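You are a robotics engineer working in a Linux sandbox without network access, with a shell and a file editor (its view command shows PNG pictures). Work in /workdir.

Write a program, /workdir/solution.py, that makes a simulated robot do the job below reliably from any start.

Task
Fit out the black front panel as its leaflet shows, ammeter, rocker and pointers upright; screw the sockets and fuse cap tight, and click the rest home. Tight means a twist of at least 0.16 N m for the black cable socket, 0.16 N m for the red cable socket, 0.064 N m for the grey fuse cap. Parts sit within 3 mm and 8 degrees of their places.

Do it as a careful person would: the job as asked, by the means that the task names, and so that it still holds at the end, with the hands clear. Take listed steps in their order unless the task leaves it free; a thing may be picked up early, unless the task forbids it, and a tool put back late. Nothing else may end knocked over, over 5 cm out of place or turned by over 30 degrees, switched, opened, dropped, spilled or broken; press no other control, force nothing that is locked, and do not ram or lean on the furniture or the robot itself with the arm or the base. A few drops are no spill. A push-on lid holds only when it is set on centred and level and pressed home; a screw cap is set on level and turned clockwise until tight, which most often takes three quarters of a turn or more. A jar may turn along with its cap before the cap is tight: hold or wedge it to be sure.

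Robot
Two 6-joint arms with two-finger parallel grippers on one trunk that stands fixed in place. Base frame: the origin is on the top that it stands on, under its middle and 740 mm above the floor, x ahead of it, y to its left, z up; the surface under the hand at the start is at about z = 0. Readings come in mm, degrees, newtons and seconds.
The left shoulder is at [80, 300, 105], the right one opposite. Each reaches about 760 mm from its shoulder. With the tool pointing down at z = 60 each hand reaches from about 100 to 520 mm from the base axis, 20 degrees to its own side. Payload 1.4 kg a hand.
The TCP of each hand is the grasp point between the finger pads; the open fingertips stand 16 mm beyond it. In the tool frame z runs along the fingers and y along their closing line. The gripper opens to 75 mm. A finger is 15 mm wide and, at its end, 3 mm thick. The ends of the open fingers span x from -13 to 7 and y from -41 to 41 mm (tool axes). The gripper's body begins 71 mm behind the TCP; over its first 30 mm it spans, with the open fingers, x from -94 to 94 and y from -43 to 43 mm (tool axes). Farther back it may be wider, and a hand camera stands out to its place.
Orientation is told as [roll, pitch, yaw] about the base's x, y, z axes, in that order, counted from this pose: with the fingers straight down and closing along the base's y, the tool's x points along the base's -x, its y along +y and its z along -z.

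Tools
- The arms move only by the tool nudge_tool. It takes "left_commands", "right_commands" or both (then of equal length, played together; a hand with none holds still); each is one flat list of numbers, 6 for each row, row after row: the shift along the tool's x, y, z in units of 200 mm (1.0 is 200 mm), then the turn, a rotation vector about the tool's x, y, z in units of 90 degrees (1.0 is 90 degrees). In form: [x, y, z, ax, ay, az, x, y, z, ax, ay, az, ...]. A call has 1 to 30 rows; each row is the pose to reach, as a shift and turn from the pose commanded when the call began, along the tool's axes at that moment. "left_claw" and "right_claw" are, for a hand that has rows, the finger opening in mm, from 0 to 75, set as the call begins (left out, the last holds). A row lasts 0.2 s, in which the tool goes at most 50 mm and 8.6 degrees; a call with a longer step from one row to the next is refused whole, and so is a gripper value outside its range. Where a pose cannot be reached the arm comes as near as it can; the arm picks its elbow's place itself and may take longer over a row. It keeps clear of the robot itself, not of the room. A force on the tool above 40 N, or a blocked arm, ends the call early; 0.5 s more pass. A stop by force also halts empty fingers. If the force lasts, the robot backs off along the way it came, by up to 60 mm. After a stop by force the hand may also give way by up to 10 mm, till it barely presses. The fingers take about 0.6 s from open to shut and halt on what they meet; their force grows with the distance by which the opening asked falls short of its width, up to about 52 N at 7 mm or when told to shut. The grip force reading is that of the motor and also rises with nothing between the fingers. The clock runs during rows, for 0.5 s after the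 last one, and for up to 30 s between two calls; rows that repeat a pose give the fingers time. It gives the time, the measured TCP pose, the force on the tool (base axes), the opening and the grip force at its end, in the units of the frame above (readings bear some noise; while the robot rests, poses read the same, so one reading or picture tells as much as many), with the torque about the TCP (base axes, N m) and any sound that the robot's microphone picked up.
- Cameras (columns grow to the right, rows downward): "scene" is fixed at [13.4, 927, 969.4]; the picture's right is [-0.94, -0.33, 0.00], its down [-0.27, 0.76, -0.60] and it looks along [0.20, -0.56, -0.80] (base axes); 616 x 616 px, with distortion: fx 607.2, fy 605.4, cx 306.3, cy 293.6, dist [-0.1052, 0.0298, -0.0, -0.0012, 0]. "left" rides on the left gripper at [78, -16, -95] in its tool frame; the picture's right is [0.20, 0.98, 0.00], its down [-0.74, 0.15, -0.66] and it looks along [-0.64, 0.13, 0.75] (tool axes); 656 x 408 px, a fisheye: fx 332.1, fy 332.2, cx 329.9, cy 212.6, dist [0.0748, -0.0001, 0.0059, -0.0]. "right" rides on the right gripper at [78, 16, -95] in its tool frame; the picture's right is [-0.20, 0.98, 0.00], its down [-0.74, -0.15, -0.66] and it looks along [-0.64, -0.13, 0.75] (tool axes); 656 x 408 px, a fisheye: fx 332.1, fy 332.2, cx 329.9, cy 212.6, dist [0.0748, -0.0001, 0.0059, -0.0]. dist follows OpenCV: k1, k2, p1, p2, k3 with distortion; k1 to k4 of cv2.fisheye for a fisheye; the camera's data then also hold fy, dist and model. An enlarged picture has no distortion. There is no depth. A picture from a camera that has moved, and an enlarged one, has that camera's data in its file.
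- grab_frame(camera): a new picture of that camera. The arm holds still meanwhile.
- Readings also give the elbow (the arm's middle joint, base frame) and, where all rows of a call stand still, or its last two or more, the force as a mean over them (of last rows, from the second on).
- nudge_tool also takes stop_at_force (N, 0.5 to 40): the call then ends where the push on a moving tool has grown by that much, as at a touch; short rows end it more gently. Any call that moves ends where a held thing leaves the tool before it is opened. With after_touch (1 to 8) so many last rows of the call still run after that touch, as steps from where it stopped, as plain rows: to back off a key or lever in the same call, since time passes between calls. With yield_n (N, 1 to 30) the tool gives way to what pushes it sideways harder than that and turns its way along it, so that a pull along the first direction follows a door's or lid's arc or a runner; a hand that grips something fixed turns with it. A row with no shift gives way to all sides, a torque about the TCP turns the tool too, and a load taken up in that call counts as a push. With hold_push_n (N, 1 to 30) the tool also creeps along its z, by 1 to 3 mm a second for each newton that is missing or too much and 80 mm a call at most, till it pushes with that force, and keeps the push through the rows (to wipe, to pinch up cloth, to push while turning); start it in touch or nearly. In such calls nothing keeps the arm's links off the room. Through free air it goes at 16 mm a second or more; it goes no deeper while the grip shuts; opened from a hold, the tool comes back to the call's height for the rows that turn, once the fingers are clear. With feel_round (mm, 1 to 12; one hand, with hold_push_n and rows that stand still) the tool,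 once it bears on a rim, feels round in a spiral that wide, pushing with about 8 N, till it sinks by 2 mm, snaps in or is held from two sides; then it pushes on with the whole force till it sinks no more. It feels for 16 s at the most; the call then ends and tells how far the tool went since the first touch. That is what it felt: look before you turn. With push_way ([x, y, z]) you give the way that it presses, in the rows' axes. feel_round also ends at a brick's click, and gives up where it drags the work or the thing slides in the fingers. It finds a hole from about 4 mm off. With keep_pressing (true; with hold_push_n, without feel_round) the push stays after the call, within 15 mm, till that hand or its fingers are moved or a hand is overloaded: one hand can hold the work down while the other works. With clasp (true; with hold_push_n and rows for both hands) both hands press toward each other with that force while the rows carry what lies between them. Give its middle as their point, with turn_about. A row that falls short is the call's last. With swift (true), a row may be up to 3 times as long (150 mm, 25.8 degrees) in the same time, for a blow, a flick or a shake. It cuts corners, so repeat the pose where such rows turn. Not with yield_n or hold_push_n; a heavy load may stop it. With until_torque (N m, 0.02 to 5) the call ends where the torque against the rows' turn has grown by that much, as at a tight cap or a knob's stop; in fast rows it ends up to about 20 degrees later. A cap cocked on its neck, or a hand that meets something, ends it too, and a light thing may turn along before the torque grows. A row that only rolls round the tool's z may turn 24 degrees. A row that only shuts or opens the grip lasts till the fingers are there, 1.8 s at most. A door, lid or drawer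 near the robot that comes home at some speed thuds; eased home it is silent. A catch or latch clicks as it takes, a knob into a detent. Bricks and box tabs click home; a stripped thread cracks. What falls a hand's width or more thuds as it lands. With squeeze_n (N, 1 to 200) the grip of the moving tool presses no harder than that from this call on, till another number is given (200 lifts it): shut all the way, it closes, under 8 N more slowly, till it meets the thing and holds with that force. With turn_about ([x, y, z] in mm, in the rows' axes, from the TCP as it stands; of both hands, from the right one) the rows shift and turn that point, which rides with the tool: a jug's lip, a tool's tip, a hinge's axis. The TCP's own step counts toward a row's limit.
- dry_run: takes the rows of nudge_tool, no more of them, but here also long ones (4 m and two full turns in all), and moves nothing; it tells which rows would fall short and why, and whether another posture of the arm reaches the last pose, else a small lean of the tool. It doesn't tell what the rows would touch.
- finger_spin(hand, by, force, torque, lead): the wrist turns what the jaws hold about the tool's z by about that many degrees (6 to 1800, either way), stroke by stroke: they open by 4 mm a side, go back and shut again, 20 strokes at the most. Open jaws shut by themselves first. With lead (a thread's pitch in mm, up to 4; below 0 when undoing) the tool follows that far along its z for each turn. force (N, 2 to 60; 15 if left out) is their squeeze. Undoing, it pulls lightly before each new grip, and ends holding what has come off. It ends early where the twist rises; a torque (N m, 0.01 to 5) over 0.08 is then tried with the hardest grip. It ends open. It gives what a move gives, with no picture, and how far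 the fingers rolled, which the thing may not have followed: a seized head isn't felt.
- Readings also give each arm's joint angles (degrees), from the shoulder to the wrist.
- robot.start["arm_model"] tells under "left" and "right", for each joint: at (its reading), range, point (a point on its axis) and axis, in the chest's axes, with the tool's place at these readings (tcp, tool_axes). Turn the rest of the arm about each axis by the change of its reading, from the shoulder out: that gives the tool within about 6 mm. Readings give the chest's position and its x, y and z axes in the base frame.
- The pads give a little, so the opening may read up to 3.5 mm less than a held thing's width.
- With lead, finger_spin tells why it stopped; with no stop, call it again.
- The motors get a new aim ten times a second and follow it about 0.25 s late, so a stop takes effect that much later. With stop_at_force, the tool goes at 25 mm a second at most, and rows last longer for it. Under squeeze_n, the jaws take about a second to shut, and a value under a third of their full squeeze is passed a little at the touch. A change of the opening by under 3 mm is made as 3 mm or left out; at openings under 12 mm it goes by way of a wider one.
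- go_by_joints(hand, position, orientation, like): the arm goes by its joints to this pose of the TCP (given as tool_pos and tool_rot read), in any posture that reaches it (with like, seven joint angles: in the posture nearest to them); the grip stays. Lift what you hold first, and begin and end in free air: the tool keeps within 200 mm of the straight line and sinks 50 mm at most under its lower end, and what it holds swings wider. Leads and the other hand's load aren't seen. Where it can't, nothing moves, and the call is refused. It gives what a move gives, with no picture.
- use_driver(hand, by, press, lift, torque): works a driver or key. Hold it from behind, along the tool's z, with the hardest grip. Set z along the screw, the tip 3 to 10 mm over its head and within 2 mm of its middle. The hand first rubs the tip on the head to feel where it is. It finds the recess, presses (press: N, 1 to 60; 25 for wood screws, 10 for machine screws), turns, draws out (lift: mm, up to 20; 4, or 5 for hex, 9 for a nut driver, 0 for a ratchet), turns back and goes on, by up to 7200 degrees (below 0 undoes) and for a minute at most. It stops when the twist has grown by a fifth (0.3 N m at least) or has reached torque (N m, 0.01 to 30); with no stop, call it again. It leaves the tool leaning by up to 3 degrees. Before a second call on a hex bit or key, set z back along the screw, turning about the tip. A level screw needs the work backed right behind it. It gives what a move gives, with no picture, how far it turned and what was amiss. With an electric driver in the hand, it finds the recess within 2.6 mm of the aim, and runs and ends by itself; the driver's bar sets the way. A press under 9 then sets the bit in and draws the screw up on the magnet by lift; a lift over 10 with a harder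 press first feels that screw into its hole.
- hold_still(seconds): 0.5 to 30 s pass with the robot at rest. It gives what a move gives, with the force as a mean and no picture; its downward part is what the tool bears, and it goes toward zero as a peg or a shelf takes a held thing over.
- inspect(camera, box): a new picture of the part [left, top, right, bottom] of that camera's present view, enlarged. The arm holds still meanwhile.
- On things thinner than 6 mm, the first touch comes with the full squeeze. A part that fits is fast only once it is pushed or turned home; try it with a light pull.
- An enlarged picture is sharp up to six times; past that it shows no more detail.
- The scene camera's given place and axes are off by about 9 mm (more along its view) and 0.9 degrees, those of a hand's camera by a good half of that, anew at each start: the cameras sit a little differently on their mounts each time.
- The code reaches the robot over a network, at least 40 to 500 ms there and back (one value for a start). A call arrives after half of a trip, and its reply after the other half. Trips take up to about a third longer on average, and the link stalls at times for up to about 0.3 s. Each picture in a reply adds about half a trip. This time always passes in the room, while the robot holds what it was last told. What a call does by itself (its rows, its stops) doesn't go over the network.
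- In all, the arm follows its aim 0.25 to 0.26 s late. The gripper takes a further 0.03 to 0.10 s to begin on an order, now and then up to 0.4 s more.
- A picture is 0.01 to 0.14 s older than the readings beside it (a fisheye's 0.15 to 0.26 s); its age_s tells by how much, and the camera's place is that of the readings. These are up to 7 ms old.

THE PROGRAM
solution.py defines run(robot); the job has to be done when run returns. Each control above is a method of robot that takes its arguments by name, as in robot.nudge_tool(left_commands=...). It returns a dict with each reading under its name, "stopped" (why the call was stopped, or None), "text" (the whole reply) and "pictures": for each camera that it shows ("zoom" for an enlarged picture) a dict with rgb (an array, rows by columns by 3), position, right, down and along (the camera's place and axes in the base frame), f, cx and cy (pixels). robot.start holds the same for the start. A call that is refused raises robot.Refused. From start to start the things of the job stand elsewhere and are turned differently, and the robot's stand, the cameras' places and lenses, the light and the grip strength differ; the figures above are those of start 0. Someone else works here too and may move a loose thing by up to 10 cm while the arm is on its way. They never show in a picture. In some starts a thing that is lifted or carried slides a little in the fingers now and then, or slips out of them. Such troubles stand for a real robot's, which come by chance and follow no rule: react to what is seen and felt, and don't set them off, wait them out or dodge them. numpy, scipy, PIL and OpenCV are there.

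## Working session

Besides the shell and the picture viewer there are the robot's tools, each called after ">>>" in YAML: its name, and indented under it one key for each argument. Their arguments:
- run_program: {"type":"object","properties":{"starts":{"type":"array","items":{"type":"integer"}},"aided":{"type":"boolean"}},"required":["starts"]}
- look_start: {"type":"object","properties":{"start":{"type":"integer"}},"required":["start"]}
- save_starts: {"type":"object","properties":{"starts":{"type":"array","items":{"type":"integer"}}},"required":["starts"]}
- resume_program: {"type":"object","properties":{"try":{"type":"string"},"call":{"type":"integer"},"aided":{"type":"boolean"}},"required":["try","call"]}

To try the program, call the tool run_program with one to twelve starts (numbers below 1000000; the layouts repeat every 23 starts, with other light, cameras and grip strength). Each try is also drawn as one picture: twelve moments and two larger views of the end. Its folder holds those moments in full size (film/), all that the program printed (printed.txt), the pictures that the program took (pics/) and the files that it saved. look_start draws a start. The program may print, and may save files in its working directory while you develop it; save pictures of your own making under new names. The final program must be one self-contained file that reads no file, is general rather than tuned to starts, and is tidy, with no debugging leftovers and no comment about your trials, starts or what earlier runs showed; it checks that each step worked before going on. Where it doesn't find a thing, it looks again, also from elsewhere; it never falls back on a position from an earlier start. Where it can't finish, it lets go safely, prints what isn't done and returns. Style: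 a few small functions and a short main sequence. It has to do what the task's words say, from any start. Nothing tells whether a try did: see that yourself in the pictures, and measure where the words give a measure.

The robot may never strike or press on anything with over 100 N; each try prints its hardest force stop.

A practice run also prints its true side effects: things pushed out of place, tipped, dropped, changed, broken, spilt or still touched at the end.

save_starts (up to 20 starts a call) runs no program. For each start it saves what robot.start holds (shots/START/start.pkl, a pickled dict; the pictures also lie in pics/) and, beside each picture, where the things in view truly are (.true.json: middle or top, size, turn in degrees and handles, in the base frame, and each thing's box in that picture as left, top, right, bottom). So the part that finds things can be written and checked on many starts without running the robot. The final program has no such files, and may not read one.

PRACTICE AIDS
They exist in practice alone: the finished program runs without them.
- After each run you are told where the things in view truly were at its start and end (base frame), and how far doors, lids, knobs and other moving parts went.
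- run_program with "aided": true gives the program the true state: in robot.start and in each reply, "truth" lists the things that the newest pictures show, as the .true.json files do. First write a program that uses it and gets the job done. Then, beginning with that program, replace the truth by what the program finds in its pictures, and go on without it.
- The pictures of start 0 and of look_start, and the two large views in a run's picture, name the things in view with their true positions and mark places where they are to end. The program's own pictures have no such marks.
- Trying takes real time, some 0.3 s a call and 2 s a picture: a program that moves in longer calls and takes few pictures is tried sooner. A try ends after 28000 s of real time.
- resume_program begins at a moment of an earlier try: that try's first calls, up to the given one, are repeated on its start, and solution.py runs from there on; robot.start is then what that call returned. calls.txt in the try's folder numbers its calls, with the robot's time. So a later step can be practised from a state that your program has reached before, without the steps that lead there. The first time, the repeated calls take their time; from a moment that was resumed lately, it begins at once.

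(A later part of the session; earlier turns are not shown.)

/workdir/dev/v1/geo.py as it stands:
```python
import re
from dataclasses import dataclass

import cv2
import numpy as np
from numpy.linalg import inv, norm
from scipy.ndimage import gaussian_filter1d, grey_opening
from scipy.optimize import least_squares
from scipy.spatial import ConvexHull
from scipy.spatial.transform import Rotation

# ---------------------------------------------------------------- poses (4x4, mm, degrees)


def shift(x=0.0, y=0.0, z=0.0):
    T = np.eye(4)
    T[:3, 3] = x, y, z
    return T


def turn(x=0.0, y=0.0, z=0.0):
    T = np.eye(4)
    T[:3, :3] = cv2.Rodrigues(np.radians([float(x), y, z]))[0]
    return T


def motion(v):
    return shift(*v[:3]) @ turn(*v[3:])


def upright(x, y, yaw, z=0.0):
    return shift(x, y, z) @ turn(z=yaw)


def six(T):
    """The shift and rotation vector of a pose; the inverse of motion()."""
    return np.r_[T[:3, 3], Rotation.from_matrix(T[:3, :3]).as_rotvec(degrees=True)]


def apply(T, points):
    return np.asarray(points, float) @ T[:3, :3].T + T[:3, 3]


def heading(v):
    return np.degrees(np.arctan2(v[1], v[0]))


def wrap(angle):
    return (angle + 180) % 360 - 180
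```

```bash
cd /workdir; cat dev/geo.py dev/kin.py dev/arm.py
```

```text
import re
from dataclasses import dataclass
from itertools import product

import cv2
import numpy as np
from numpy.linalg import inv, norm
from scipy.ndimage import gaussian_filter1d, grey_opening
from scipy.optimize import least_squares
from scipy.spatial import ConvexHull
from scipy.spatial.transform import Rotation

# ---------------------------------------------------------------- poses (4x4, mm, degrees)


def shift(x=0.0, y=0.0, z=0.0):
    T = np.eye(4)
    T[:3, 3] = x, y, z
    return T


def turn(x=0.0, y=0.0, z=0.0):
    T = np.eye(4)
    T[:3, :3] = cv2.Rodrigues(np.radians([float(x), y, z]))[0]
    return T


def motion(v):
    return shift(*v[:3]) @ turn(*v[3:])


def upright(x, y, yaw, z=0.0):
    return shift(x, y, z) @ turn(z=yaw)


def six(T):
    """The shift and rotation vector of a pose; the inverse of motion()."""
    return np.r_[T[:3, 3], Rotation.from_matrix(T[:3, :3]).as_rotvec(degrees=True)]


def apply(T, points):
    return np.asarray(points, float) @ T[:3, :3].T + T[:3, 3]


def heading(v):
    return np.degrees(np.arctan2(v[1], v[0]))


def wrap(angle):
    return (angle + 180) % 360 - 180


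# ---------------------------------------------------------------- the left arm's kinematics

FOOT = np.array([60.0, 300.0, 105.0])
# Each joint: its offset from the joint before, its axis, its reading in the straight posture.
JOINTS = [(FOOT, (0, 0, -1), 0), ((20, 0, 0), (0, 1, 0), 0), ((0, 0, 264), (0, 1, 0), 90),
          ((245, 0, 60), (0, 1, 0), 0), ((74, 0, 0), (0, 0, 1), 90), ((0, 0, 0), (-1, 0, 0), 0)]
LOWEST, HIGHEST = np.array([-148, -88, 2, -88, 2, -118]), np.array([173, 118, 175, 88, 178, 118])
STIFFNESS = np.array([80, 80, 80, 10, 10, 10])  # N m per radian
TOOL = shift(166.3, 0, -44) @ turn(y=90)
DOWN = turn(y=180)


def links(q):
    frames, T = [], np.eye(4)
    for (offset, axis, straight), angle in zip(JOINTS, q):
        T = T @ shift(*offset) @ turn(*np.multiply(axis, angle - straight))
        frames.append(T)
    return frames


def tool_at(q):
    return links(q)[-1] @ TOOL


def joints_for(T):
    """The joint angles for a tool pose (elbow up); NaN where it is out of reach."""
    wrist = (T @ inv(TOOL))[:3, 3] - FOOT
    swing = heading(wrist)
    wrist, z = apply(turn(z=-swing), [wrist, T[:3, 2]])
    pitch = np.radians(90 + wrap(heading((z[0], -z[2])) - 90))
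    out, up = wrist[0] - 20 - 74 * np.cos(pitch), wrist[2] + 74 * np.sin(pitch)
    span = np.hypot(out, up)
    cosine = (span ** 2 + 264 ** 2 - 245 ** 2 - 60 ** 2) / (2 * span * 264)
    if abs(cosine) > 1:
        return np.full(6, np.nan)
    lean = np.arctan2(out, up) - np.arccos(cosine)
    fore = np.arctan2(264 * np.cos(lean) - up, out - 264 * np.sin(lean)) + np.arctan2(60, 245)
    q = np.r_[-swing, np.degrees([lean, fore - lean + np.pi / 2, pitch - fore, np.arccos(-z[1])]), 0]
    q[5] = -heading((inv(tool_at(q)) @ T)[:3, 0])
    return q


def slack_of(q):
    """Degrees to the nearest joint limit."""
    return np.nan_to_num(np.minimum(q - LOWEST, HIGHEST - q).min(), nan=-90)


def loads(q):
    """The torque of gravity on each joint, in N m."""
    frames = links(q)
    masses = [(mass, apply(T, centre)) for T, mass, centre in zip(
        frames, (0, 1.3, 0.9, 0.46, 0.35, 0.55),
        ((0, 0, 0), (0, 0, 132), (122, 0, 54), (55, 0, 54), (35, 0, 0), (75, 0, 0)))]
    torques = []
    for k, (T, (_, axis, _)) in enumerate(zip(frames, JOINTS)):
        lever = sum(mass * (centre - T[:3, 3]) for mass, centre in masses[k:])
        axis = T[:3, :3] @ axis
        torques.append(0.00981 * (axis[1] * lever[0] - axis[0] * lever[1]))
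    return np.array(torques)


def pushing(T, point, force):
    """The aim that makes the soft arm, held at pose T, push on a point with a force."""
    q = joints_for(T)
    torques = [frame[:3, :3] @ axis @ np.cross(point - frame[:3, 3], force) / 1000
               for frame, (_, axis, _) in zip(links(q), JOINTS)]
    return tool_at(q + np.degrees(torques / STIFFNESS))


def downward(position, yaw, tilt=0.0):
    """A tool pose with the fingers down; tilt leans them away from the camera's side."""
    return shift(*position) @ turn(z=yaw) @ turn(y=-tilt) @ DOWN


def read_tool(reply):
    T = shift(*reply["left_tool_pos"])
    T[:3, :3] = Rotation.from_euler("xyz", reply["left_tool_rot"], degrees=True).as_matrix()
    return T @ DOWN


def read_camera(picture):
    T = shift(*picture["position"])
    axes = np.array([picture["right"], picture["down"], picture["along"]], float).T
    T[:3, :3] = Rotation.from_matrix(axes).as_matrix()
    return T


# ---------------------------------------------------------------- the arm

# What the readings miss: joint offsets (6), sag (4), the camera's seat (6), the foot's seat (3).
USUAL_ERRORS = np.r_[np.zeros(6), 0.04, 0.04, 0.55, 0.4, np.zeros(9)]
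ERROR_SPREADS = np.r_[0.01, 0.5, 0.5, 3, 3, 3, 0.04, 0.04, 0.25, 0.25,
                      6, 6, 6, 0.3, 0.3, 0.3, 2, 0.3, 0.3]
CRUISE = 140


class Mishap(Exception):
    """A step did not go as it should."""


def bend(q, errors):
    return errors[:6] + np.r_[0, errors[6:10], 0] * loads(q)


def footing(errors):
    return motion([0, 0, *errors[16:], 0])


def true_tool(read, errors):
    q = joints_for(read)
    return footing(errors) @ tool_at(q + bend(q, errors))


def line(a, b, step=45.0, angle=7.5):
    """Poses from a (left out) straight to b."""
    v = six(inv(a) @ b)
    n = int(max(norm(v[:3]) / step, norm(v[3:]) / angle)) + 1
    return [a @ motion(v * k / n) for k in range(1, n + 1)]


def raised(T):
    """The joint angles of a pose at cruising height, over T or as near as the arm gets."""
    up = shift(z=max(CRUISE - T[2, 3], 0)) @ T
    out = np.r_[T[:2, 3] - FOOT[:2], 0]
    for share in np.linspace(0, 1, 11):
        q = joints_for(shift(*out * share * (300 / norm(out) - 1)) @ up)
        if 30 < q[2] < 150 and (norm(out) > 200 or share > 0.35):
            break
    return np.clip(q, LOWEST + 5, HIGHEST - 5)


def route(a, b):
    """Poses from a up to cruising height, across and down to b."""
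    start, end = raised(a), raised(b)
    stops = [a, *map(tool_at, np.linspace(start, end, int(abs(end - start).max() / 5) + 2)), b]
    return [T for pair in zip(stops, stops[1:]) for T in line(*pair)]


def gaze(target, distance, lean=0, side=0, spin=0):
    """A tool pose with the target in the camera's clear view, nearer or leaning more if need be."""
    for nearer, more in np.ndindex(12, 8):
        T = shift(*target) @ turn(z=heading(target - FOOT)) @ turn(y=-lean - 3 * more)
        aim = (78, -16, -95) + max(distance - 12 * nearer, 170) * np.array([-0.4, 0.1, 0.91])
        T = T @ turn(x=side) @ turn(z=spin) @ DOWN @ shift(*-aim)
        if slack_of(joints_for(T)) > 5 and joints_for(T)[1] > -48:
            return T
    return tool_at(raised(downward(target, heading(target - FOOT))))


class Arm:
    """The left arm, addressed by where its fingers truly are."""

    def __init__(self, robot):
        self.robot, self.errors, self.sightings, self.snaps = robot, USUAL_ERRORS, [], 0
        self.lens = robot.start["pictures"]["left"]
        self.mount = inv(read_tool(robot.start)) @ read_camera(self.lens)
        self.heed(robot.start)

    def heed(self, reply):
        self.reply, self.width = reply, reply["left_width"]
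        self.read = self.sent = read_tool(reply)
        self.snaps += len(re.findall("heard:.*(?:snap|click)", reply["text"]))
        return reply

    @property
    def pose(self):
        return true_tool(self.read, self.errors)

    @property
    def aim(self):
        """Where the tool would be if nothing held it up."""
        return true_tool(self.sent, self.errors)

    @property
    def camera(self):
        return self.pose @ self.mount @ motion(self.errors[10:16])

    def rows(self, poses):
        joints = [joints_for(inv(footing(self.errors)) @ T) for T in poses]
        joints = [np.clip(q - bend(q, self.errors), LOWEST + 1, HIGHEST - 1) for q in joints]
        moves = [six(inv(self.sent) @ tool_at(q)) for q in joints if np.isfinite(q).all()]
        return np.ravel(np.array(moves) / (200, 200, 200, 90, 90, 90)).tolist()

    def follow(self, poses, touching=False, **options):
        """Runs through poses. In touch the soft arm lags behind its aim, which is then kept."""
        for k in range(0, len(poses), 30):
            rows, before = self.rows(poses[k:k + 30]), self.sent
            stop = self.heed(self.robot.nudge_tool(left_commands=rows, **options))["stopped"]
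            if stop and "as was asked" in stop:
                return
            if stop:
                raise Mishap(stop)
            if touching:
                self.sent = before @ motion(np.multiply(rows[-6:], (200, 200, 200, 90, 90, 90)))

    def slide(self, *stops, step=5, **options):
        """Goes slowly through poses, in touch with something."""
        poses = [T for a, b in zip([self.aim, *stops], stops) for T in line(a, b, step, 3)]
        self.follow(poses + poses[-1:], touching=True, **options)

    def grip(self, opening, **options):
        self.follow([self.aim] * 3, touching=True, left_claw=float(min(opening, 75)), **options)

    def move(self, goal, within=np.inf, **options):
        """Goes straight to a pose, then trims what the soft joints leave over."""
        for _ in range(3):
            self.follow(line(self.aim, goal, 25) + [goal], **options)
            gap = norm(self.pose[:3, 3] - goal[:3, 3])
            if gap < within:
                return
            if gap > 10:
                raise Mishap("the hand is held up")

    def travel(self, goal, **options):
        self.follow(route(self.aim, goal) + [goal], **options)

    def can_reach(self, *poses):
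        """Asks the robot about poses near its own body, which it would stop short of."""
        if all(norm(T[:2, 3] - FOOT[:2]) > 230 and norm(T[:2, 3]) > 260 for T in poses):
            return True
        return "fall short" not in self.robot.dry_run(left_commands=self.rows(poses))["text"]

    def look(self, target=None, radius=45):
        """The hand camera's whole view, or an enlarged one of a ball round the target."""
        if target is None:
            picture = self.robot.grab_frame(camera="left")["pictures"]["left"]
        else:
            point, size = apply(inv(self.camera), target), np.array(self.lens["rgb"].shape[1::-1])
            half = np.clip(self.lens["f"] * radius / norm(point), 55, 200)
            middle = np.clip(to_pixels(self.lens, point), half, size - half)
            box = [int(v) for v in (*(middle - half), *(middle + half))]
            picture = self.robot.inspect(camera="left", box=box)["pictures"]["zoom"]
        fingers = [(FINGERS[side], self.pose @ shift(y=side * self.width / 2)) for side in FINGERS]
        return View(picture, self.camera, fingers)

    def calibrate(self, panel):
        """Fits the arm's errors to all sightings of the panel and returns the panel's pose."""
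        def misfit(x):
            errors, back = x[3:], inv(upright(*x[:3], PANEL_TOP))
            mount = self.mount @ motion(errors[10:16])
            gaps = [six(inv(seen) @ back @ true_tool(read, errors) @ mount)
                    for read, seen in self.sightings]
            return np.r_[np.ravel(np.array(gaps) / (0.6, 0.6, 0.5, 0.15, 0.15, 0.15)),
                         (errors - USUAL_ERRORS) / ERROR_SPREADS]

        start = np.r_[panel[:2, 3], heading(panel[:, 0]), self.errors]
        x = least_squares(misfit, start, loss="soft_l1", ftol=1e-4).x
        self.errors = x[3:]
        return upright(*x[:3], PANEL_TOP)
```

```bash
cd /workdir; cat dev/job.py dev/tail.py dev/e11.py
```

```text
# ---------------------------------------------------------------- handling the parts


class Fitting:
    """The work on one part, from the table to its seat."""

    def __init__(self, bench, part):
        self.bench, self.arm, self.part = bench, bench.arm, part
        self.held, self.home, self.misses = None, bench.seat(part), 0

    @property
    def pose(self):
        return self.arm.pose @ self.held

    def take(self):
        arm, bench, part = self.arm, self.bench, self.part
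        if not bench.find(part):
            raise Mishap(f"the {part.name} is not to be found")
        seen = bench.places[part]
        grasp = Plan(bench, part).choose(seen, self.misses)
        arm.travel(hover(grasp.tool), left_claw=grasp.opening)
        tool = bench.confirm(part) @ inv(seen) @ grasp.tool
        arm.move(tool @ shift(z=-22), 2.5)
        arm.move(tool, 1.5)
        off = inv(arm.pose) @ tool
        note("grasp off", six(inv(off)))
        arm.grip(0, squeeze_n=40)
        self.held = shift(off[0, 3], 0, off[2, 3]) @ grasp.held
        arm.move(hover(tool))
        self.check()

    def check(self, swings=(0, -14, 14)):
        """Measures how the part lies in the fingers, between which it may have slid or swung."""
        arm, part = self.arm, self.part
        if arm.width < 4:
            raise Mishap(f"the {part.name} is not in the hand")
        view, fits = arm.look(part.middle(self.pose), 60), []
        for swing, out in product(swings, (0, 5)):
            start = arm.pose @ shift(z=PAD + out) @ turn(y=swing) @ shift(z=-PAD) @ self.held
            pose, support = fit(view, part.shape, start, (2, 2, 2, 2, 4, 2), arm.pose, (3, 2, 1.3, 0.8, 0.5, 0.4))
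            fits.append((support + 0.04 * (not fits), pose))
        support, pose = max(fits, key=lambda pair: pair[0])
        pose = oriented(view, part, pose)
        note("in hand", six(inv(self.pose) @ pose), support, "lean", lean_of(inv(arm.pose) @ pose), "pad", apply(inv(pose) @ arm.pose, (0, 0, PAD)), [round(s, 2) for s, _ in fits])
        show(view, part.shape, pose, part)
        if support > 0.25:
            self.held = inv(arm.pose) @ pose

    def let_go(self):
        """Eases any push, opens the fingers and draws them back."""
        arm = self.arm
        arm.slide(arm.pose)
        arm.grip(arm.width + 12)
        self.held = None
        arm.move(hover(arm.pose))

    def put_down(self, tool, rest):
        arm = self.arm
        arm.travel(shift(z=20) @ tool)
        arm.move(shift(z=7) @ tool, 2)
        arm.slide(shift(z=-4) @ tool)
        note("down off", six(inv(tool) @ arm.pose), "at", self.part.middle(rest), rest[2, 2])
        self.bench.places[self.part] = rest
        self.let_go()

    def fold(self, wall):
        """Swings a slim part in line with the fingers by leaning its foot on the panel's side."""
        arm, lean, aims = self.arm, lean_of(self.held), []
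        arm.travel(folding(self.part, wall, lean, 0, 20))
        arm.move(folding(self.part, wall, lean, 0, 8), 2)
        for share, push in ((0, 1), (0, 5), (0.25, 7), (0.5, 7), (0.75, 7), (1, 6)):
            tool = folding(self.part, wall, lean, share)
            force = wall[:3, :3] @ (-push, 0, 0.4 * push * (1 - share))
            aims.append(pushing(tool, apply(tool, (0, 0, PAD)), force))
        for aim in aims: arm.slide(aim); note("folding", apply(inv(wall) @ arm.pose, (0, 0, PAD)), np.degrees(np.arcsin(-arm.pose[2, 0])))
        arm.slide(folding(self.part, wall, lean, 1, 25), step=12)
        self.held = shift(z=PAD) @ turn(y=-lean) @ shift(z=-PAD) @ self.held
        self.check(np.arange(0, lean + 5, 12))

    def bring(self):
        """Holds the part over its seat, and measures both from there."""
        arm, bench, part = self.arm, self.bench, self.part
        _, home = Plan(bench, part).dock(self.held)
        arm.travel(shift(z=part.travel + 14) @ home @ inv(self.held))
        self.check()
        view = arm.look()
        view.screens.append((part.shape, self.pose))
        panel, support = fit(view, PANEL, bench.panel, (2, 2, 2, 0.5, 0.5, 0.5), reaches=(3, 2, 1.5, 1, 0.5, 0.5))
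        note("local", apply(inv(bench.panel) @ panel, part.seat) - part.seat, six(inv(bench.panel) @ panel)[3:], support)
        self.home = panel @ inv(bench.panel) @ home

    def enter(self):
        """Dips one edge of the part in, draws it to the wall, rights it and lets it sink."""
        arm, part, rim = self.arm, self.part, shift(z=self.part.travel) @ self.home
        angle = Plan(self.bench, part).dip(self.home, self.held, 137 * self.misses)
        way = (rim @ turn(z=angle))[:3, 0] * (-1 if part.cup else 1)
        aside, pull = (5.0, 4.0) if part.square else (2.0, 1.8)

        def at(out, up, tilt=0, twist=0, down=0, drag=0):
            pose = shift(*way * out) @ shift(z=up) @ rim @ turn(z=twist) @ tipped(angle, tilt)
            return pushing(pose @ inv(self.held), pose[:3, 3], (0, 0, -down) - drag * way)

        def height():
            return (self.pose - rim)[2, 3]

        def where(s): note(s, angle, six(inv(rim) @ self.pose))
        arm.move(at(aside, 9, part.dip), 1.0)
        where("above")
        arm.slide(at(aside, -5, part.dip))
        where("dipped")
        up = height()
        arm.slide(at(aside, up, part.dip, down=2.5), at(0, up, part.dip, down=2.5, drag=pull),
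                  at(0, up - 2, down=3, drag=pull),
                  *(at(0, up - 3, -1, twist, 3.5, 0.7 * pull) for twist in (2.5, -2.5, 0)))
        where("wiggled")
        for _ in range(4):
            up = height()
            arm.slide(*(at(0, up - 3, 0, twist, 4) for twist in (1.5, -1.5, 0)))
            where("sunk")
            if up - height() < 2 or height() < 4 - part.travel:
                break
        arm.slide(at(0, height(), down=1))
        where("eased")
        if height() > -part.travel / 2:
            arm.slide(at(0, 12))
            raise Mishap(f"the {part.name} did not go in")

    def advance(self):
        """Takes the next step toward the seat; tells whether the part is in it."""
        if self.held is None:
            self.take()
        plan = Plan(self.bench, self.part)
        cost, *stopover = plan.stopover(self.held)
        if cost < plan.onward(self.held):
            self.put_down(*stopover)
        elif plan.askew(self.held):
            self.fold(plan.wall(self.held)[1])
        else:
            self.bring()
            self.enter()
            return True
        return False

    def recover(self):
        """Gets the hand clear after a mishap, and notes whether it still holds the part."""
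        arm = self.arm
        self.misses += 1
        arm.follow([shift(z=up) @ arm.pose for up in (10, 25, 25, 25)])
        if self.held is not None and arm.width < 4:
            self.bench.places[self.part] = self.part.resting(*self.part.middle(self.pose)[:2], 0, (0, 0))
            self.held = None

    def press(self):
        """Presses the part home with the shut fingers, harder each time, till it clicks."""
        arm, tool, snaps = self.arm, Plan(self.bench, self.part).press(), self.arm.snaps
        tool = self.home @ turn(z=heading(self.bench.panel[:, 0]) - heading(self.home[:, 0])) @ inv(self.bench.seat(self.part)) @ tool
        top = apply(self.home, (0, 0, self.part.height))
        arm.travel(shift(z=22) @ tool, left_claw=0)
        arm.move(shift(z=12) @ tool, 1.5)
        arm.slide(shift(z=-6) @ tool)
        note("touch", six(inv(tool) @ arm.pose))
        touch, before = shift(z=(arm.pose - tool)[2, 3]) @ tool, 2
        for force in (20, 27, 34):
            arm.follow([pushing(touch, top, (0, 0, -f)) for f in [*np.arange(before, force, 1.5), force, force]], True)
            note("pressed", force, six(inv(tool) @ arm.pose))
            before = force
            if arm.snaps > snaps:
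                break
        arm.follow([pushing(touch, top, (0, 0, -f)) for f in np.arange(before, 0, -5)] + [shift(z=12) @ touch], True)
        arm.move(hover(tool))
import pickle, time
np.set_printoptions(precision=2, suppress=True, linewidth=200)
LOG = open('log.txt', 'w'); RECS = []; CALLS = []; T0 = time.time()
def note(*a):
    print(f'[{time.time()-T0:5.0f}]', *[round(float(x), 2) if isinstance(x, (float, np.floating)) else x for x in a], file=LOG, flush=True)
def extra(r): return ' / '.join(l for l in r['text'].split('\n') if l and not l.startswith(('left_', 'right_', 'chest', 'clock', 'left joints allow', 'right joints allow')))
class Spy:
    def __init__(s, robot): s.robot = robot; s.start = robot.start; s.Refused = robot.Refused; s.n = 0
    def __getattr__(s, name):
        def f(**k):
            r = getattr(s.robot, name)(**k); s.n += 1
            CALLS.append((s.n, name, k, {a: b for a, b in r.items() if a != 'pictures'})); pickle.dump(CALLS, open('calls.pkl', 'wb'))
            o = {a: b for a, b in k.items() if a not in ('left_commands', 'camera', 'hand')}
            if name in ('inspect', 'grab_frame'): note(f'#{s.n}', name)
            elif name == 'dry_run': note(f'#{s.n}', name, r['text'][:150])
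            else: note(f'#{s.n}', name[:6], len(k.get('left_commands', [])) // 6, o or '', 't', r['clock'], r['left_tool_pos'], 'F', r['left_ft_force'], 'Tz', r['left_torque'][2], 'w', r['left_width'], r['left_grip_force'], extra(r))
            return r
        return f
_look = Arm.look
def look(self, *a, **k):
    v = _look(self, *a, **k)
    RECS.append(dict(n=self.robot.n, lens={k: x for k, x in v.lens.items() if k != 'rgb'}, camera=v.camera, pose=self.pose, read=self.read, width=self.width, errors=self.errors, tag=getattr(self, 'tag', '')))
    pickle.dump(RECS, open('recs.pkl', 'wb'))
    return v
Arm.look = look
def truths(robot):
    t = robot.start['truth']
    if isinstance(t, dict): t = [x for v in t.values() for x in (v['things'] if isinstance(v, dict) else v)]
    return {x['name']: x for x in t}
SHOWN = [0]
def show(view, shape, pose, part, more=()):
    im = view.lens['rgb']; u = view.pixels(apply(pose, shape.corners)); c = (u.min(0) + u.max(0)) / 2
    h = max(np.ptp(u, axis=0).max() * 0.85, 30); s = 150 / h
    M = np.array([[s, 0, 150 - s * c[0]], [0, s, 150 - s * c[1]]])
    im = cv2.warpAffine(im, M, (300, 300), flags=cv2.INTER_CUBIC)
    for sh, T in [(shape, pose), *more]:
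        for p in view.edges(sh, T)[1]: cv2.circle(im, tuple(np.round((M[:, :2] @ p + M[:, 2]) * 16).astype(int)), 10, (255, 0, 255), -1, cv2.LINE_AA, 4)
    SHOWN[0] += 1
    cv2.imwrite(f"s{RECS[-1]['n']:03d}_{part.name.replace(' ', '')}.png", np.ascontiguousarray(im[..., ::-1]))
def keep(bench, **more):
    ix = PARTS.index
    pickle.dump(dict(panel=bench.panel, errors=bench.arm.errors, sightings=bench.arm.sightings, loose=[ix(p) for p in bench.loose],
                     places={ix(p): T for p, T in bench.places.items()}, clutter=bench.things, guesses=[(a, ix(p), T) for a, p, T in bench.guesses], **more), open(f'state{bench.arm.robot.n:03d}.pkl', 'wb'))
def restore(robot, blob):
    import base64
    d = pickle.loads(base64.b64decode(blob)); arm = Arm.__new__(Arm)
    arm.snaps = 0; arm.robot, arm.errors, arm.sightings = robot, d['errors'], d['sightings']; arm.heed(robot.start)
    arm.lens = robot.grab_frame(camera='left')['pictures']['left']; arm.mount = inv(arm.read) @ read_camera(arm.lens)
    bench = Bench(arm, d['panel']); bench.loose = [PARTS[i] for i in d['loose']]
    bench.places = {PARTS[i]: T for i, T in d['places'].items()}; bench.things = d['clutter']; bench.more = d; arm.snaps = 0
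    bench.guesses = [(a, PARTS[i], T) for a, i, T in d.get('guesses', [])]
    return bench
def screw_test(w):
    arm, part = w.arm, w.part
    axis = shift(*w.pose[:3, 3]); plan = Plan(w.bench, part); width = part.widths[0]
    base = axis @ turn(z=heading(arm.pose[:, 0]) + 180) @ inv(hold(part.grip))
    def at(a, down=0):
        T = axis @ turn(z=-a) @ inv(axis) @ base
        return pushing(T, axis[:3, 3], (0, 0, -down))
    ok = lambda a: plan.relief.cost(shift(z=3) @ at(a), width + 14)
    lo = hi = 0
    while ok(lo - 6) < 25: lo -= 6
    while ok(hi + 6) < 25: hi += 6
    note('range', lo, hi, arm.can_reach(*[at(a) for a in np.linspace(lo, hi, 12)]))
    now = 0; total = 0; first = True
    def angle(): return -wrap(heading(arm.pose[:, 0]) - heading(base[:, 0]))
    for stroke in range(6):
        if not first:
            arm.slide(arm.pose); arm.grip(width + 14)
            arm.follow([at(a) for a in np.linspace(angle(), lo, int(abs(angle() - lo) / 20) + 2)[1:]] + [at(lo)], swift=True)
            arm.move(at(lo), 1.5); now = lo
            arm.grip(0, squeeze_n=20)
        first = False
        arm.slide(at(now, 4))
        t0 = arm.reply['left_torque'][2]
        arm.follow([at(a, 4) for a in np.linspace(now, hi, int((hi - now) / 7.5) + 2)[1:]] + [at(hi, 4)], True, until_torque=1.2 * part.twist)
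        total += wrap(angle() - now - 100) + 100
        note('stroke', now, '->', angle(), 'total', total, 'z', (arm.pose - base)[2, 3], 'Tz', t0, arm.reply['left_torque'][2], arm.reply['stopped'])
        if arm.reply['stopped']: break
    arm.grip(0, squeeze_n=200)
    a0 = angle(); curve = []
    for a in a0 + np.arange(0, 1.5 * w.steps, 1.5):
        arm.follow([at(a, 4)] * 3, True); curve.append((round(a - a0), round(angle() - a0, 1), arm.reply['left_torque'][2]))
        if 'heard' in arm.reply['text'] or abs(curve[-1][2]) > 1.2: break
    note('curve', ' '.join(f'{b}:{c:.2f}' for a, b, c in curve))
    w.let_go()
_follow = Arm.follow
def follow(self, *a, **k):
    try: _follow(self, *a, **k)
    except Mishap as e:
        if 'until_torque' in k and 'left the tool' not in str(e): return
        raise
Arm.follow = follow
def job(bench, parts):
    arm = bench.arm
    for part in parts:
        note('=====', part.name); keep(bench); w = Fitting(bench, part); w.steps = 16
        for _ in range(9):
            try:
                if w.advance(): break
            except Mishap as e:
                note('MISHAP', e); w.recover()
                if w.misses > 3: break
        if w.held is None: continue
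        keep(bench, home=w.home, held=w.held); bench.places.pop(part, None)
        try:
            if part.twist: screw_test(w)
            else: w.let_go(); w.press()
        except Mishap as e: note('MISHAP', e); arm.grip(60); w.recover()
        view = arm.look(part.middle(w.home), 50)
        pose, sup = fit(view, part.shape, w.home, (1, 1, 5, 2, 2, 3), reaches=(4, 3, 2, 1, .5, .4)); note('seen', six(inv(w.home) @ pose), sup); show(view, part.shape, pose, part)
        bench.loose.remove(part)
def run(robot):
    robot = Spy(robot); arm = Arm(robot)
    panel = find_panel(arm); note('PANEL', six(panel), arm.errors)
    bench = Bench(arm, panel); bench.survey(); keep(bench)
    job(bench, [PARTS[2], PARTS[4], PARTS[6], PARTS[7]])
```

```bash
cd /workdir; cat dev/plan.py dev/parts.py
```

```text
# ---------------------------------------------------------------- room for the hand

PAD = 12.0  # the point of the pads that takes a part lies this far beyond the TCP


def skin(*solids, step):
    """Points all over the faces of convex solids."""
    points = [weights @ solid[face] for solid in solids for face in ConvexHull(solid).simplices
              for n in [int(np.ptp(solid[face], axis=0).max() / step) + 1]
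              for weights in [np.array([(i, j, n - i - j) for i in range(n + 1)
                                        for j in range(n + 1 - i)]) / n]]
    points = np.vstack(points)
    return points[np.unique((points / step * 1.5).round(), axis=0, return_index=True)[1]]


FINGER_SKIN = np.vstack([FINGERS[1].corners] + [
    skin(points, step=step) for (_, points), step in zip(FINGERS[1].solids, (3, 6, 9, 12))])
BODY_SKIN = skin(block(112, 92, -135, -68, -42), block(36, 40, -122, -84, 78, -17),
                 block(60, 30, -130, -95, 35, -17), step=14)
WRIST_SKIN = skin(block(150, 76, -40, 92, 40), step=25)


def hand_points(T, q, opening):
    """Points all over the hand; those away from the fingertips are lowered, for a margin."""
    finger = FINGER_SKIN + (0, opening / 2, 0)
    hand = np.vstack([finger, finger * (1, -1, 1), BODY_SKIN])
    hand = apply(T, hand) - np.outer(ramp(hand[:, 2], 0, -50), (0, 0, 5))
    return np.vstack([hand, apply(links(q)[3], WRIST_SKIN)])


class Relief:
    """The heights of all that stands on the table, save one part, tightly and with room to spare."""

    CORNER = np.array([-200, -300])

    def __init__(self, bench, part):
        self.offsets = bench.arm.errors[:6]
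        things = [(FIXTURE, bench.panel), (STAND, np.eye(4))]
        things += [(p.shape, bench.seat(p)) for p in PARTS if p not in bench.loose]
        things += [(p.shape, pose) for p, pose in bench.places.items() if p is not part]
        solids = [apply(pose, points) for shape, pose in things for _, points in shape.solids]
        x, y = np.indices((1100, 1300)) + self.CORNER[:, None, None]
        ahead, across = (row[0] * x + row[1] * y + row[3] for row in inv(bench.panel)[:2])
        # Two leaflets lean back behind the panel; the gap between them is as wide as a part shows.
        lies = apply(inv(bench.panel), part.middle(bench.places.get(part, np.eye(4))))
        gap = (across > -362) & (across < (max(lies[1] + 42, -240) if lies[1] < -150 else -240))
        heights = np.float32(np.clip(1.95 * (ahead - 135), 0, 270) * ~gap)
        self.tight = cv2.dilate(self.add(heights, solids), np.ones((3, 3)))
        clutter = [lathe((40, 0), (40, 18)) + place for place in bench.things]
        self.roomy = cv2.dilate(self.add(heights, clutter), np.ones((13, 13)))

    def add(self, heights, solids):
        drawn = np.zeros_like(heights)
        for points in sorted(solids, key=lambda points: points[:, 2].max()):
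            outline = cv2.convexHull(np.int32(points[:, 1::-1] - self.CORNER[::-1] + 0.5))
            cv2.fillConvexPoly(drawn, outline, points[:, 2].max())
        return np.maximum(heights, drawn, out=heights)

    def cells(self, points):
        return tuple(np.clip(points[:, :2] - self.CORNER + 0.5, 0, 1099).astype(int).T)

    def cost(self, T, opening):
        """How awkward a tool pose is; infinite where the hand cannot be."""
        q = joints_for(T)
        slack = slack_of(q - self.offsets)
        if slack < 2.5 or q[2] < 15:
            return np.inf
        points = hand_points(T, q, opening)
        cells = self.cells(points)
        if (points[:, 2] - self.tight[cells]).min() < 0.5:
            return np.inf
        crowded = np.mean(points[:, 2] < self.roomy[cells] + 3)
        near_foot = max(85 - norm(points[points[:, 2] < 190, :2] - FOOT[:2], axis=1).min(), 0)
        return 30 * crowded ** 0.5 + near_foot / 3 + 15 / slack + 30 / q[2]

    def clear_spots(self, panel):
        """The four roomiest places on the panel's part of the table, in easy reach."""
        spots = np.array([apply(panel, (x, y, -PANEL_TOP))
                          for x in range(-280, 111, 15) for y in range(-300, 201, 15)])
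        out = norm(spots[:, :2] - FOOT[:2], axis=1)
        spots = spots[(spots[:, 0] > 100) & (out > 180) & (out < 400) & (norm(spots, axis=1) > 190)]
        room = cv2.distanceTransform(np.uint8(self.roomy == 0), cv2.DIST_L2, 3)[self.cells(spots)]
        for _ in range(4):
            spot, most = spots[room.argmax()], room.max()
            room[norm(spots - spot, axis=1) < 70] = 0
            if most > 24:
                yield spot


# ---------------------------------------------------------------- choosing the way of a part


@dataclass(eq=False)
class Grasp:
    tool: np.ndarray     # the tool's pose on the table
    held: np.ndarray     # the part's pose in the tool, once the fingers have squared it
    opening: float
    cost: float


def hover(T):
    return shift(z=20) @ T @ shift(z=-25)


def hold(height, spin=0, lean=0):
    """A part's pose in the tool, with the pads on its axis at a height."""
    return inv(downward((0, 0, height), spin, lean) @ shift(z=-PAD))


def lean_of(held):
    """How far a held part's foot points toward the camera's side."""
    return heading(-held[[2, 0], 2])


def tipped(angle, tilt):
    """A tilt that lifts the side that lies in the direction of an angle."""
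    return turn(z=angle) @ turn(y=-tilt) @ turn(z=-angle)


def folding(part, wall, lean, share, gap=0.0):
    """The tool's pose while a slim part's foot, set against a wall, swings down."""
    first = np.clip(lean - 55, 0, 38)
    slope = np.radians((1 - share) * min(90 - lean + first, 78) + share * 78)
    out, up = turn(y=-np.degrees(slope))[[0, 2], :3] @ (part.grip, 0, -4.5)
    return wall @ downward((out + gap, 0, 35 - 2 * share + up), 0, first - share * (first + 10)) @ shift(z=-PAD)


class Plan:
    """The ways to take one part and bring it home, among all that stands on the table."""

    def __init__(self, bench, part):
        self.arm, self.part, self.panel, self.seat = bench.arm, part, bench.panel, bench.seat(part)
        self.relief, self.known = Relief(bench, part), {}
        self.spots = list(self.relief.clear_spots(bench.panel))

    def once(self, work, T):
        """The result of some work for a pose, kept for poses that differ only by a symmetry."""
        key = work, (T[:3, 2 * (not self.part.mark):].round(2) + 0).tobytes()
            self.known[key] = work(T)

    def grasps(self, pose, leans, height, skew=0):
        """The grasps of the part at a pose, with the tool leaning from its axis by given angles."""
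        part, pad = self.part, apply(pose, (0, 0, height))
        skewed = shift(*pad) @ turn(z=skew) @ shift(*-pad) @ pose
        for spin in range(0, 360, 90 if part.square else 15):
            for lean in leans if abs((pose @ turn(z=spin))[2, 1]) < 0.12 else ():
                held = hold(height, spin, lean)
                tool = skewed @ inv(held)
                if tool[2, 2] < -0.62:
                    across = apply(inv(tool) @ pose, part.shape.corners)
                    width = 2 * abs(across[across[:, 2] < 17, 1]).max()
                    cost, opening = min((self.relief.cost(tool, width + spare) + 12 / spare,
                                         min(width + spare, 75)) for spare in (6, 14))
                    if cost < np.inf and width < 71 and self.relief.cost(hover(tool), opening) < np.inf:
                        cost += 1.5 * abs(skew) + 7 * np.arccos(min(-tool[2, 2], 1)) + abs(height - part.grip)
                        yield Grasp(tool, held, opening, cost)

    def dock(self, held):
        """The cost of the best way to bring the part home in a hold, and its pose there."""
        part, ways = self.part, []
        for yaw in range(0, 1 if part.mark else 360, 15):
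            pose = self.seat @ turn(z=yaw)
            ways.append((max(self.relief.cost(shift(z=up) @ pose @ inv(held), max(part.widths) + 8)
                             for up in (3, part.travel + 10)), pose))
        return min(ways, key=lambda way: way[0])

    def wall(self, held):
        """The cost and the frame of the best place on the panel's sides for swinging the part down."""
        walls = [self.panel @ upright(x, 95 * side, 90 * side, -PANEL_TOP)
                 for side in (1, -1) for x in range(-60, 61, 30)]
        ways = [(max(self.relief.cost(folding(self.part, wall, lean_of(held), share, 8), 12)
                     for share in (0, 0.5, 1)), wall) for wall in walls]
        return min(ways, key=lambda way: way[0])

    def askew(self, held):
        return abs(lean_of(held)) > self.part.lean + 8

    def onward(self, held):
        """The cost of going home from a hold without setting the part down."""
        part = self.part
        if apply(inv(held), (0, 0, PAD))[2] < part.grip - 5:
            return np.inf
        if not self.askew(held):
            return self.dock(held)[0]
        if part.slim and 0 < lean_of(held) < 103:
            return self.wall(held)[0] + self.once(self.onward, hold(part.grip))
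        return np.inf

    def direct(self, pose):
        """The cost and the grasp of each way to fit the part from a pose without setting it down."""
        part = self.part
        leans = range(-part.lean, 1 + (95 if part.slim else part.lean), 5)
        return [(grasp.cost + self.once(self.onward, grasp.held), grasp)
                for grasp in self.grasps(pose, leans, part.grip)]

    def prospect(self, pose):
        """The cost still to come for the part lying at a pose."""
        costs = [cost for cost, _ in self.direct(pose)]
        if pose[2, 2] < 0.9 and not self.part.slim:
            costs += [20 + grasp.cost for grasp in self.grasps(pose, range(-55, 56, 5), self.part.grip)]
        return min([90, *costs])

    def stopover(self, held):
        """The cost of the best way to set the part down, the tool's pose there and the part's."""
        part, ways = self.part, [(np.inf, None, None)]
        side = max(max(tilt) for tilt in part.rests if max(tilt) < 180)

        def landed(spot, yaw, tilt):
            T = downward((0, 0, 0), heading(spot - FOOT) + yaw, tilt) @ held
            return shift(*spot[:2] - part.middle(T)[:2], -apply(T, part.shape.corners)[:, 2].min()) @ T

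        for rest in (side, -side) if part.slim else (0, side, -side):
            tilt = wrap(lean_of(held) - rest)
            short = np.sign(tilt) * np.clip(abs(tilt) - 33, 0, 12)  # it tips the rest of the way
            for spot, yaw in product(self.spots, range(-120, 121, 30)) if abs(tilt) < 62 else ():
                tool = landed(spot, yaw, tilt - short) @ inv(held)
                cost = self.relief.cost(tool, max(part.widths) + 14) + abs(tilt) / 12 + abs(short) / 3
                if cost < min(way[0] for way in ways):
                    pose = landed(spot, yaw, tilt)
                    outlook = part.resting(*spot[:2], *plain_rest(part, pose, abs(rest)))
                    ways.append((cost + 5 + self.once(self.prospect, outlook), tool, pose))
        return min(ways, key=lambda way: way[0])

    def choose(self, pose, doubt):
        """The best grasp of the part at a pose; doubt stirs the ranking, for a new try."""
        part, stir = self.part, np.random.default_rng(doubt)

        def detours():
            skews = (0, -20, 20, -40, 40) if part.square or pose[2, 2] < 0.9 else (0,)
            grasps = [grasp for height in {part.grip, part.height / 2, min(part.grip, part.height / 4)}
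                      for skew in skews for grasp in self.grasps(pose, range(-180, 180, 5), height, skew)]
            return [(grasp.cost + self.once(self.stopover, grasp.held)[0], grasp)
                    for grasp in sorted(grasps, key=lambda grasp: grasp.cost)[:100]]

        ways = self.direct(pose)
        for limit, more in ((22, list), (np.inf, detours)):
            ways = sorted(ways + more(), key=lambda way: way[0] + 2 * doubt * stir.random())
            for cost, grasp in ways[:25]:
                if cost < limit and self.arm.can_reach(grasp.tool):
                    note("plan", cost, grasp.cost, "lean", lean_of(grasp.held), "tilt", np.degrees(np.arcsin(-grasp.tool[2, 0])), "direct" if self.onward(grasp.held) < np.inf else "detour")
                    return grasp
        raise Mishap(f"there is no room to take the {part.name}")

    def dip(self, home, held, wish):
        """The direction near a wished one, in the part's frame, in which its foot is tipped up."""
        part, rim = self.part, shift(z=self.part.travel) @ home
        return min(range(45, 360, 90) if part.square else range(0, 360, 30),
                   key=lambda angle: abs(wrap(angle - wish)) / 30 + self.relief.cost(
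                       rim @ tipped(angle, part.dip) @ inv(held), max(part.widths)))

    def press(self):
        """The pose of the shut fingers on top of the part in its seat."""
        top = apply(self.seat, (0, 0, self.part.height))
        poses = [downward(top, heading(top - FOOT) + yaw, lean) @ shift(-1.2 - np.clip(lean / 2, -4, 4), 0, -16)
                 for lean in (0, 5, 10, 15, 20, 25, -10) for yaw in (0, 45, -45, 90, -90)]
        poses.sort(key=lambda T: 8 * np.arccos(min(-T[2, 2], 1)) + self.relief.cost(shift(z=20) @ T, 0)
                   + 20 / max(slack_of(joints_for(pushing(T, top, (0, 0, -35)))), 0.1))
        return next((T for T in poses if self.arm.can_reach(T, pushing(T, top, (0, 0, -35)))), poses[0])


def plain_rest(part, pose, tilt):
    """The yaw, in steps of 15 degrees, and the tilt of a resting pose like the given one."""
    if tilt == 0:
        return 15 * round(heading(pose[:, 0]) / 15) % 90 * part.square, (0, 0)
    tilt = (tilt, 0) if part.square and abs(pose[2, 1]) > 0.7 else (0, tilt)
    return 15 * round((heading(pose[:, 2]) - heading(turn(*tilt)[:, 2])) / 15) % 360, tilt
# ---------------------------------------------------------------- the parts


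@dataclass(eq=False)
class Part:
    """A part's own frame has its origin under its middle, z up and x to the panel's top."""

    name: str
    shape: Shape
    seat: tuple          # its origin in the panel's frame when it is home
    travel: float        # how far it goes in from the first touch
    grip: float          # the height at which the pads take it
    widths: tuple        # across its y and x there; one width if it is round
    rests: tuple         # the tilts in which it lies still, the usual ones first
    usual: int = 1       # how many of those are usual
    mark: tuple = ()     # points that are light and points that are darker when it is upright
    lean: int = 15       # the most that the tool may lean from its axis to fit it
    slim: bool = False   # it can be swung round between the pads
    dip: float = 9.0     # how far it is tilted to find its hole
    cup: bool = False    # it goes over its seat, not into it
    twist: float = 0.0   # N m, if it is screwed in

    @property
    def square(self):
        return len(self.widths) > 1

    @property
    def height(self):
        return self.shape.corners[:, 2].max()

    def middle(self, pose):
        return apply(pose, self.shape.middle)

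    def resting(self, x, y, yaw, tilt):
        T = upright(0, 0, yaw) @ turn(*tilt) @ shift(*-self.shape.middle)
        return shift(x, y, -apply(T, self.shape.corners)[:, 2].min()) @ T

    def lies(self, x, y, rests):
        """The poses in which it may lie at a place, as far as they look different."""
        for tilt in rests:
            symmetry = 360 if 0 < max(tilt) < 180 else 90 * len(set(self.widths)) * (len(self.widths) - 1)
            for yaw in range(0, symmetry or 1, 15):
                yield self.resting(x, y, yaw, tilt)


def stroke(x0, x1, ys, z):
    return [(x, y, z) for x in np.linspace(x0, x1, 6) for y in ys]


def lens(colour, y):
    shape = Shape([("dark", lathe((7.9, 0), (9.8, 1), (9.8, 13.1))), (None, lathe((15.7, 13.1), (15.7, 15.2))),
                   (colour, lathe((13.8, 15.2), (13.8, 25.5), (11.3, 28.2), (3, 29.9)))], step=0.8)
    return Part(f"{colour} lens", shape, (72, y, -12.5), 12.5, 23.5, (14,), ((0, 95), (0, 0)), slim=True, dip=12)


def knob(colour, size, top, y):
    body = 0.85 * size
    shape = Shape([("dark", lathe((size, 0), (size, 3.2))),
                   ("dark", lathe((body, 3.2), (body, 18), (0.77 * size, 20.4))),
                   (colour, lathe((top, 20.4), (top, 21.2)))],
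                  [oblong(top / 2, 2.6, 21.6, top / 4 + 1)], step=0.8)
    mark = stroke(3, top / 2 - 1.5, [0], 21.6), stroke(3, top / 2 - 1.5, (-2.6, 2.6), 21.2)
    return Part(f"{colour} knob", shape, (-2, y, 3), 12, 11, (body,), ((0, 0), (0, 99), (0, 180)), mark=mark, cup=True)


def socket(name, colour, y):
    shape = Shape([("yellow", lathe((22, 0), (22, 15))), (colour, lathe((36.3, 15), (36.3, 17.1))),
                   (colour, lathe((33.4, 17.1), (33.4, 30.9))), ("yellow", lathe((16.7, 30.9), (16.7, 32.6)))],
                  [circle(11, 33.3, n=24)], step=1)
    return Part(name, shape, (-75, y, -15), 15, 24, (33.4,), ((0, 0), (0, 65), (0, 95), (0, 180)), lean=0, twist=0.16)


METER = Shape([("dark", block(44, 44, 0, 22)),
               ("pale", np.vstack([block(49, 49, 22, 34.6), block(52, 49, 23, 33.1), block(49, 52, 23, 33.1)]))],
              [oblong(45.5, 46, 34.8, -0.3), oblong(10, 46, 34.8, -18)])
KEY = shift(z=31.8) @ turn(y=5.7)
ROCKER = Shape([("dark", block(27, 19, 0, 18)), ("dark", block(32, 24, 18, 28)),
                ("red", np.vstack([oblong(25, 17, 28), apply(KEY, oblong(25, 17, 0))]))], step=1)
FUSE = Shape([("metal", lathe((8, 0), (10, 1), (10, 9))), ("pale", lathe((9.5, 9), (9.5, 29.5))),
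              ("metal", lathe((10, 29.5), (10, 37))), (None, lathe((10, 37), (8, 38)))], step=0.8)
CAP = Shape([("dark", lathe((21.6, 0), (21.6, 19.4)))], step=0.8)

PARTS = [  # in the leaflet's order
    Part("ammeter", METER, (68, 45, -22), 22, 28, (52, 52), ((0, 0), (0, 81), (0, 180)),
         mark=(stroke(15, 21, (-18, 0, 18), 35), stroke(-21, -15, (-18, 0, 18), 35)), dip=7),
    Part("rocker", ROCKER, (2, -62, -18), 18, 23.5, (24, 32), ((0, 0), (82, 0), (0, 82), (0, 180)), 2,
         mark=(stroke(-7.5, -4.5, (-2.8, 2.8), 32.5), stroke(4.5, 7.5, (-2.8, 2.8), 31.3)), dip=11),
    lens("green", -22), lens("yellow", -64),
    socket("black socket", "dark", 60), socket("red socket", "red", -60),
    Part("fuse", FUSE, (-75, 0, -16.5), 24.5, 31, (10,), ((0, 0), (0, 90)), slim=True, dip=12),
    Part("fuse cap", CAP, (-75, 0, 8), 5, 12, (21.6,), ((0, 0), (0, 90)), lean=0, cup=True, twist=0.064),
    knob("red", 36, 25.4, 54), knob("blue", 28, 19.4, -4)]
```

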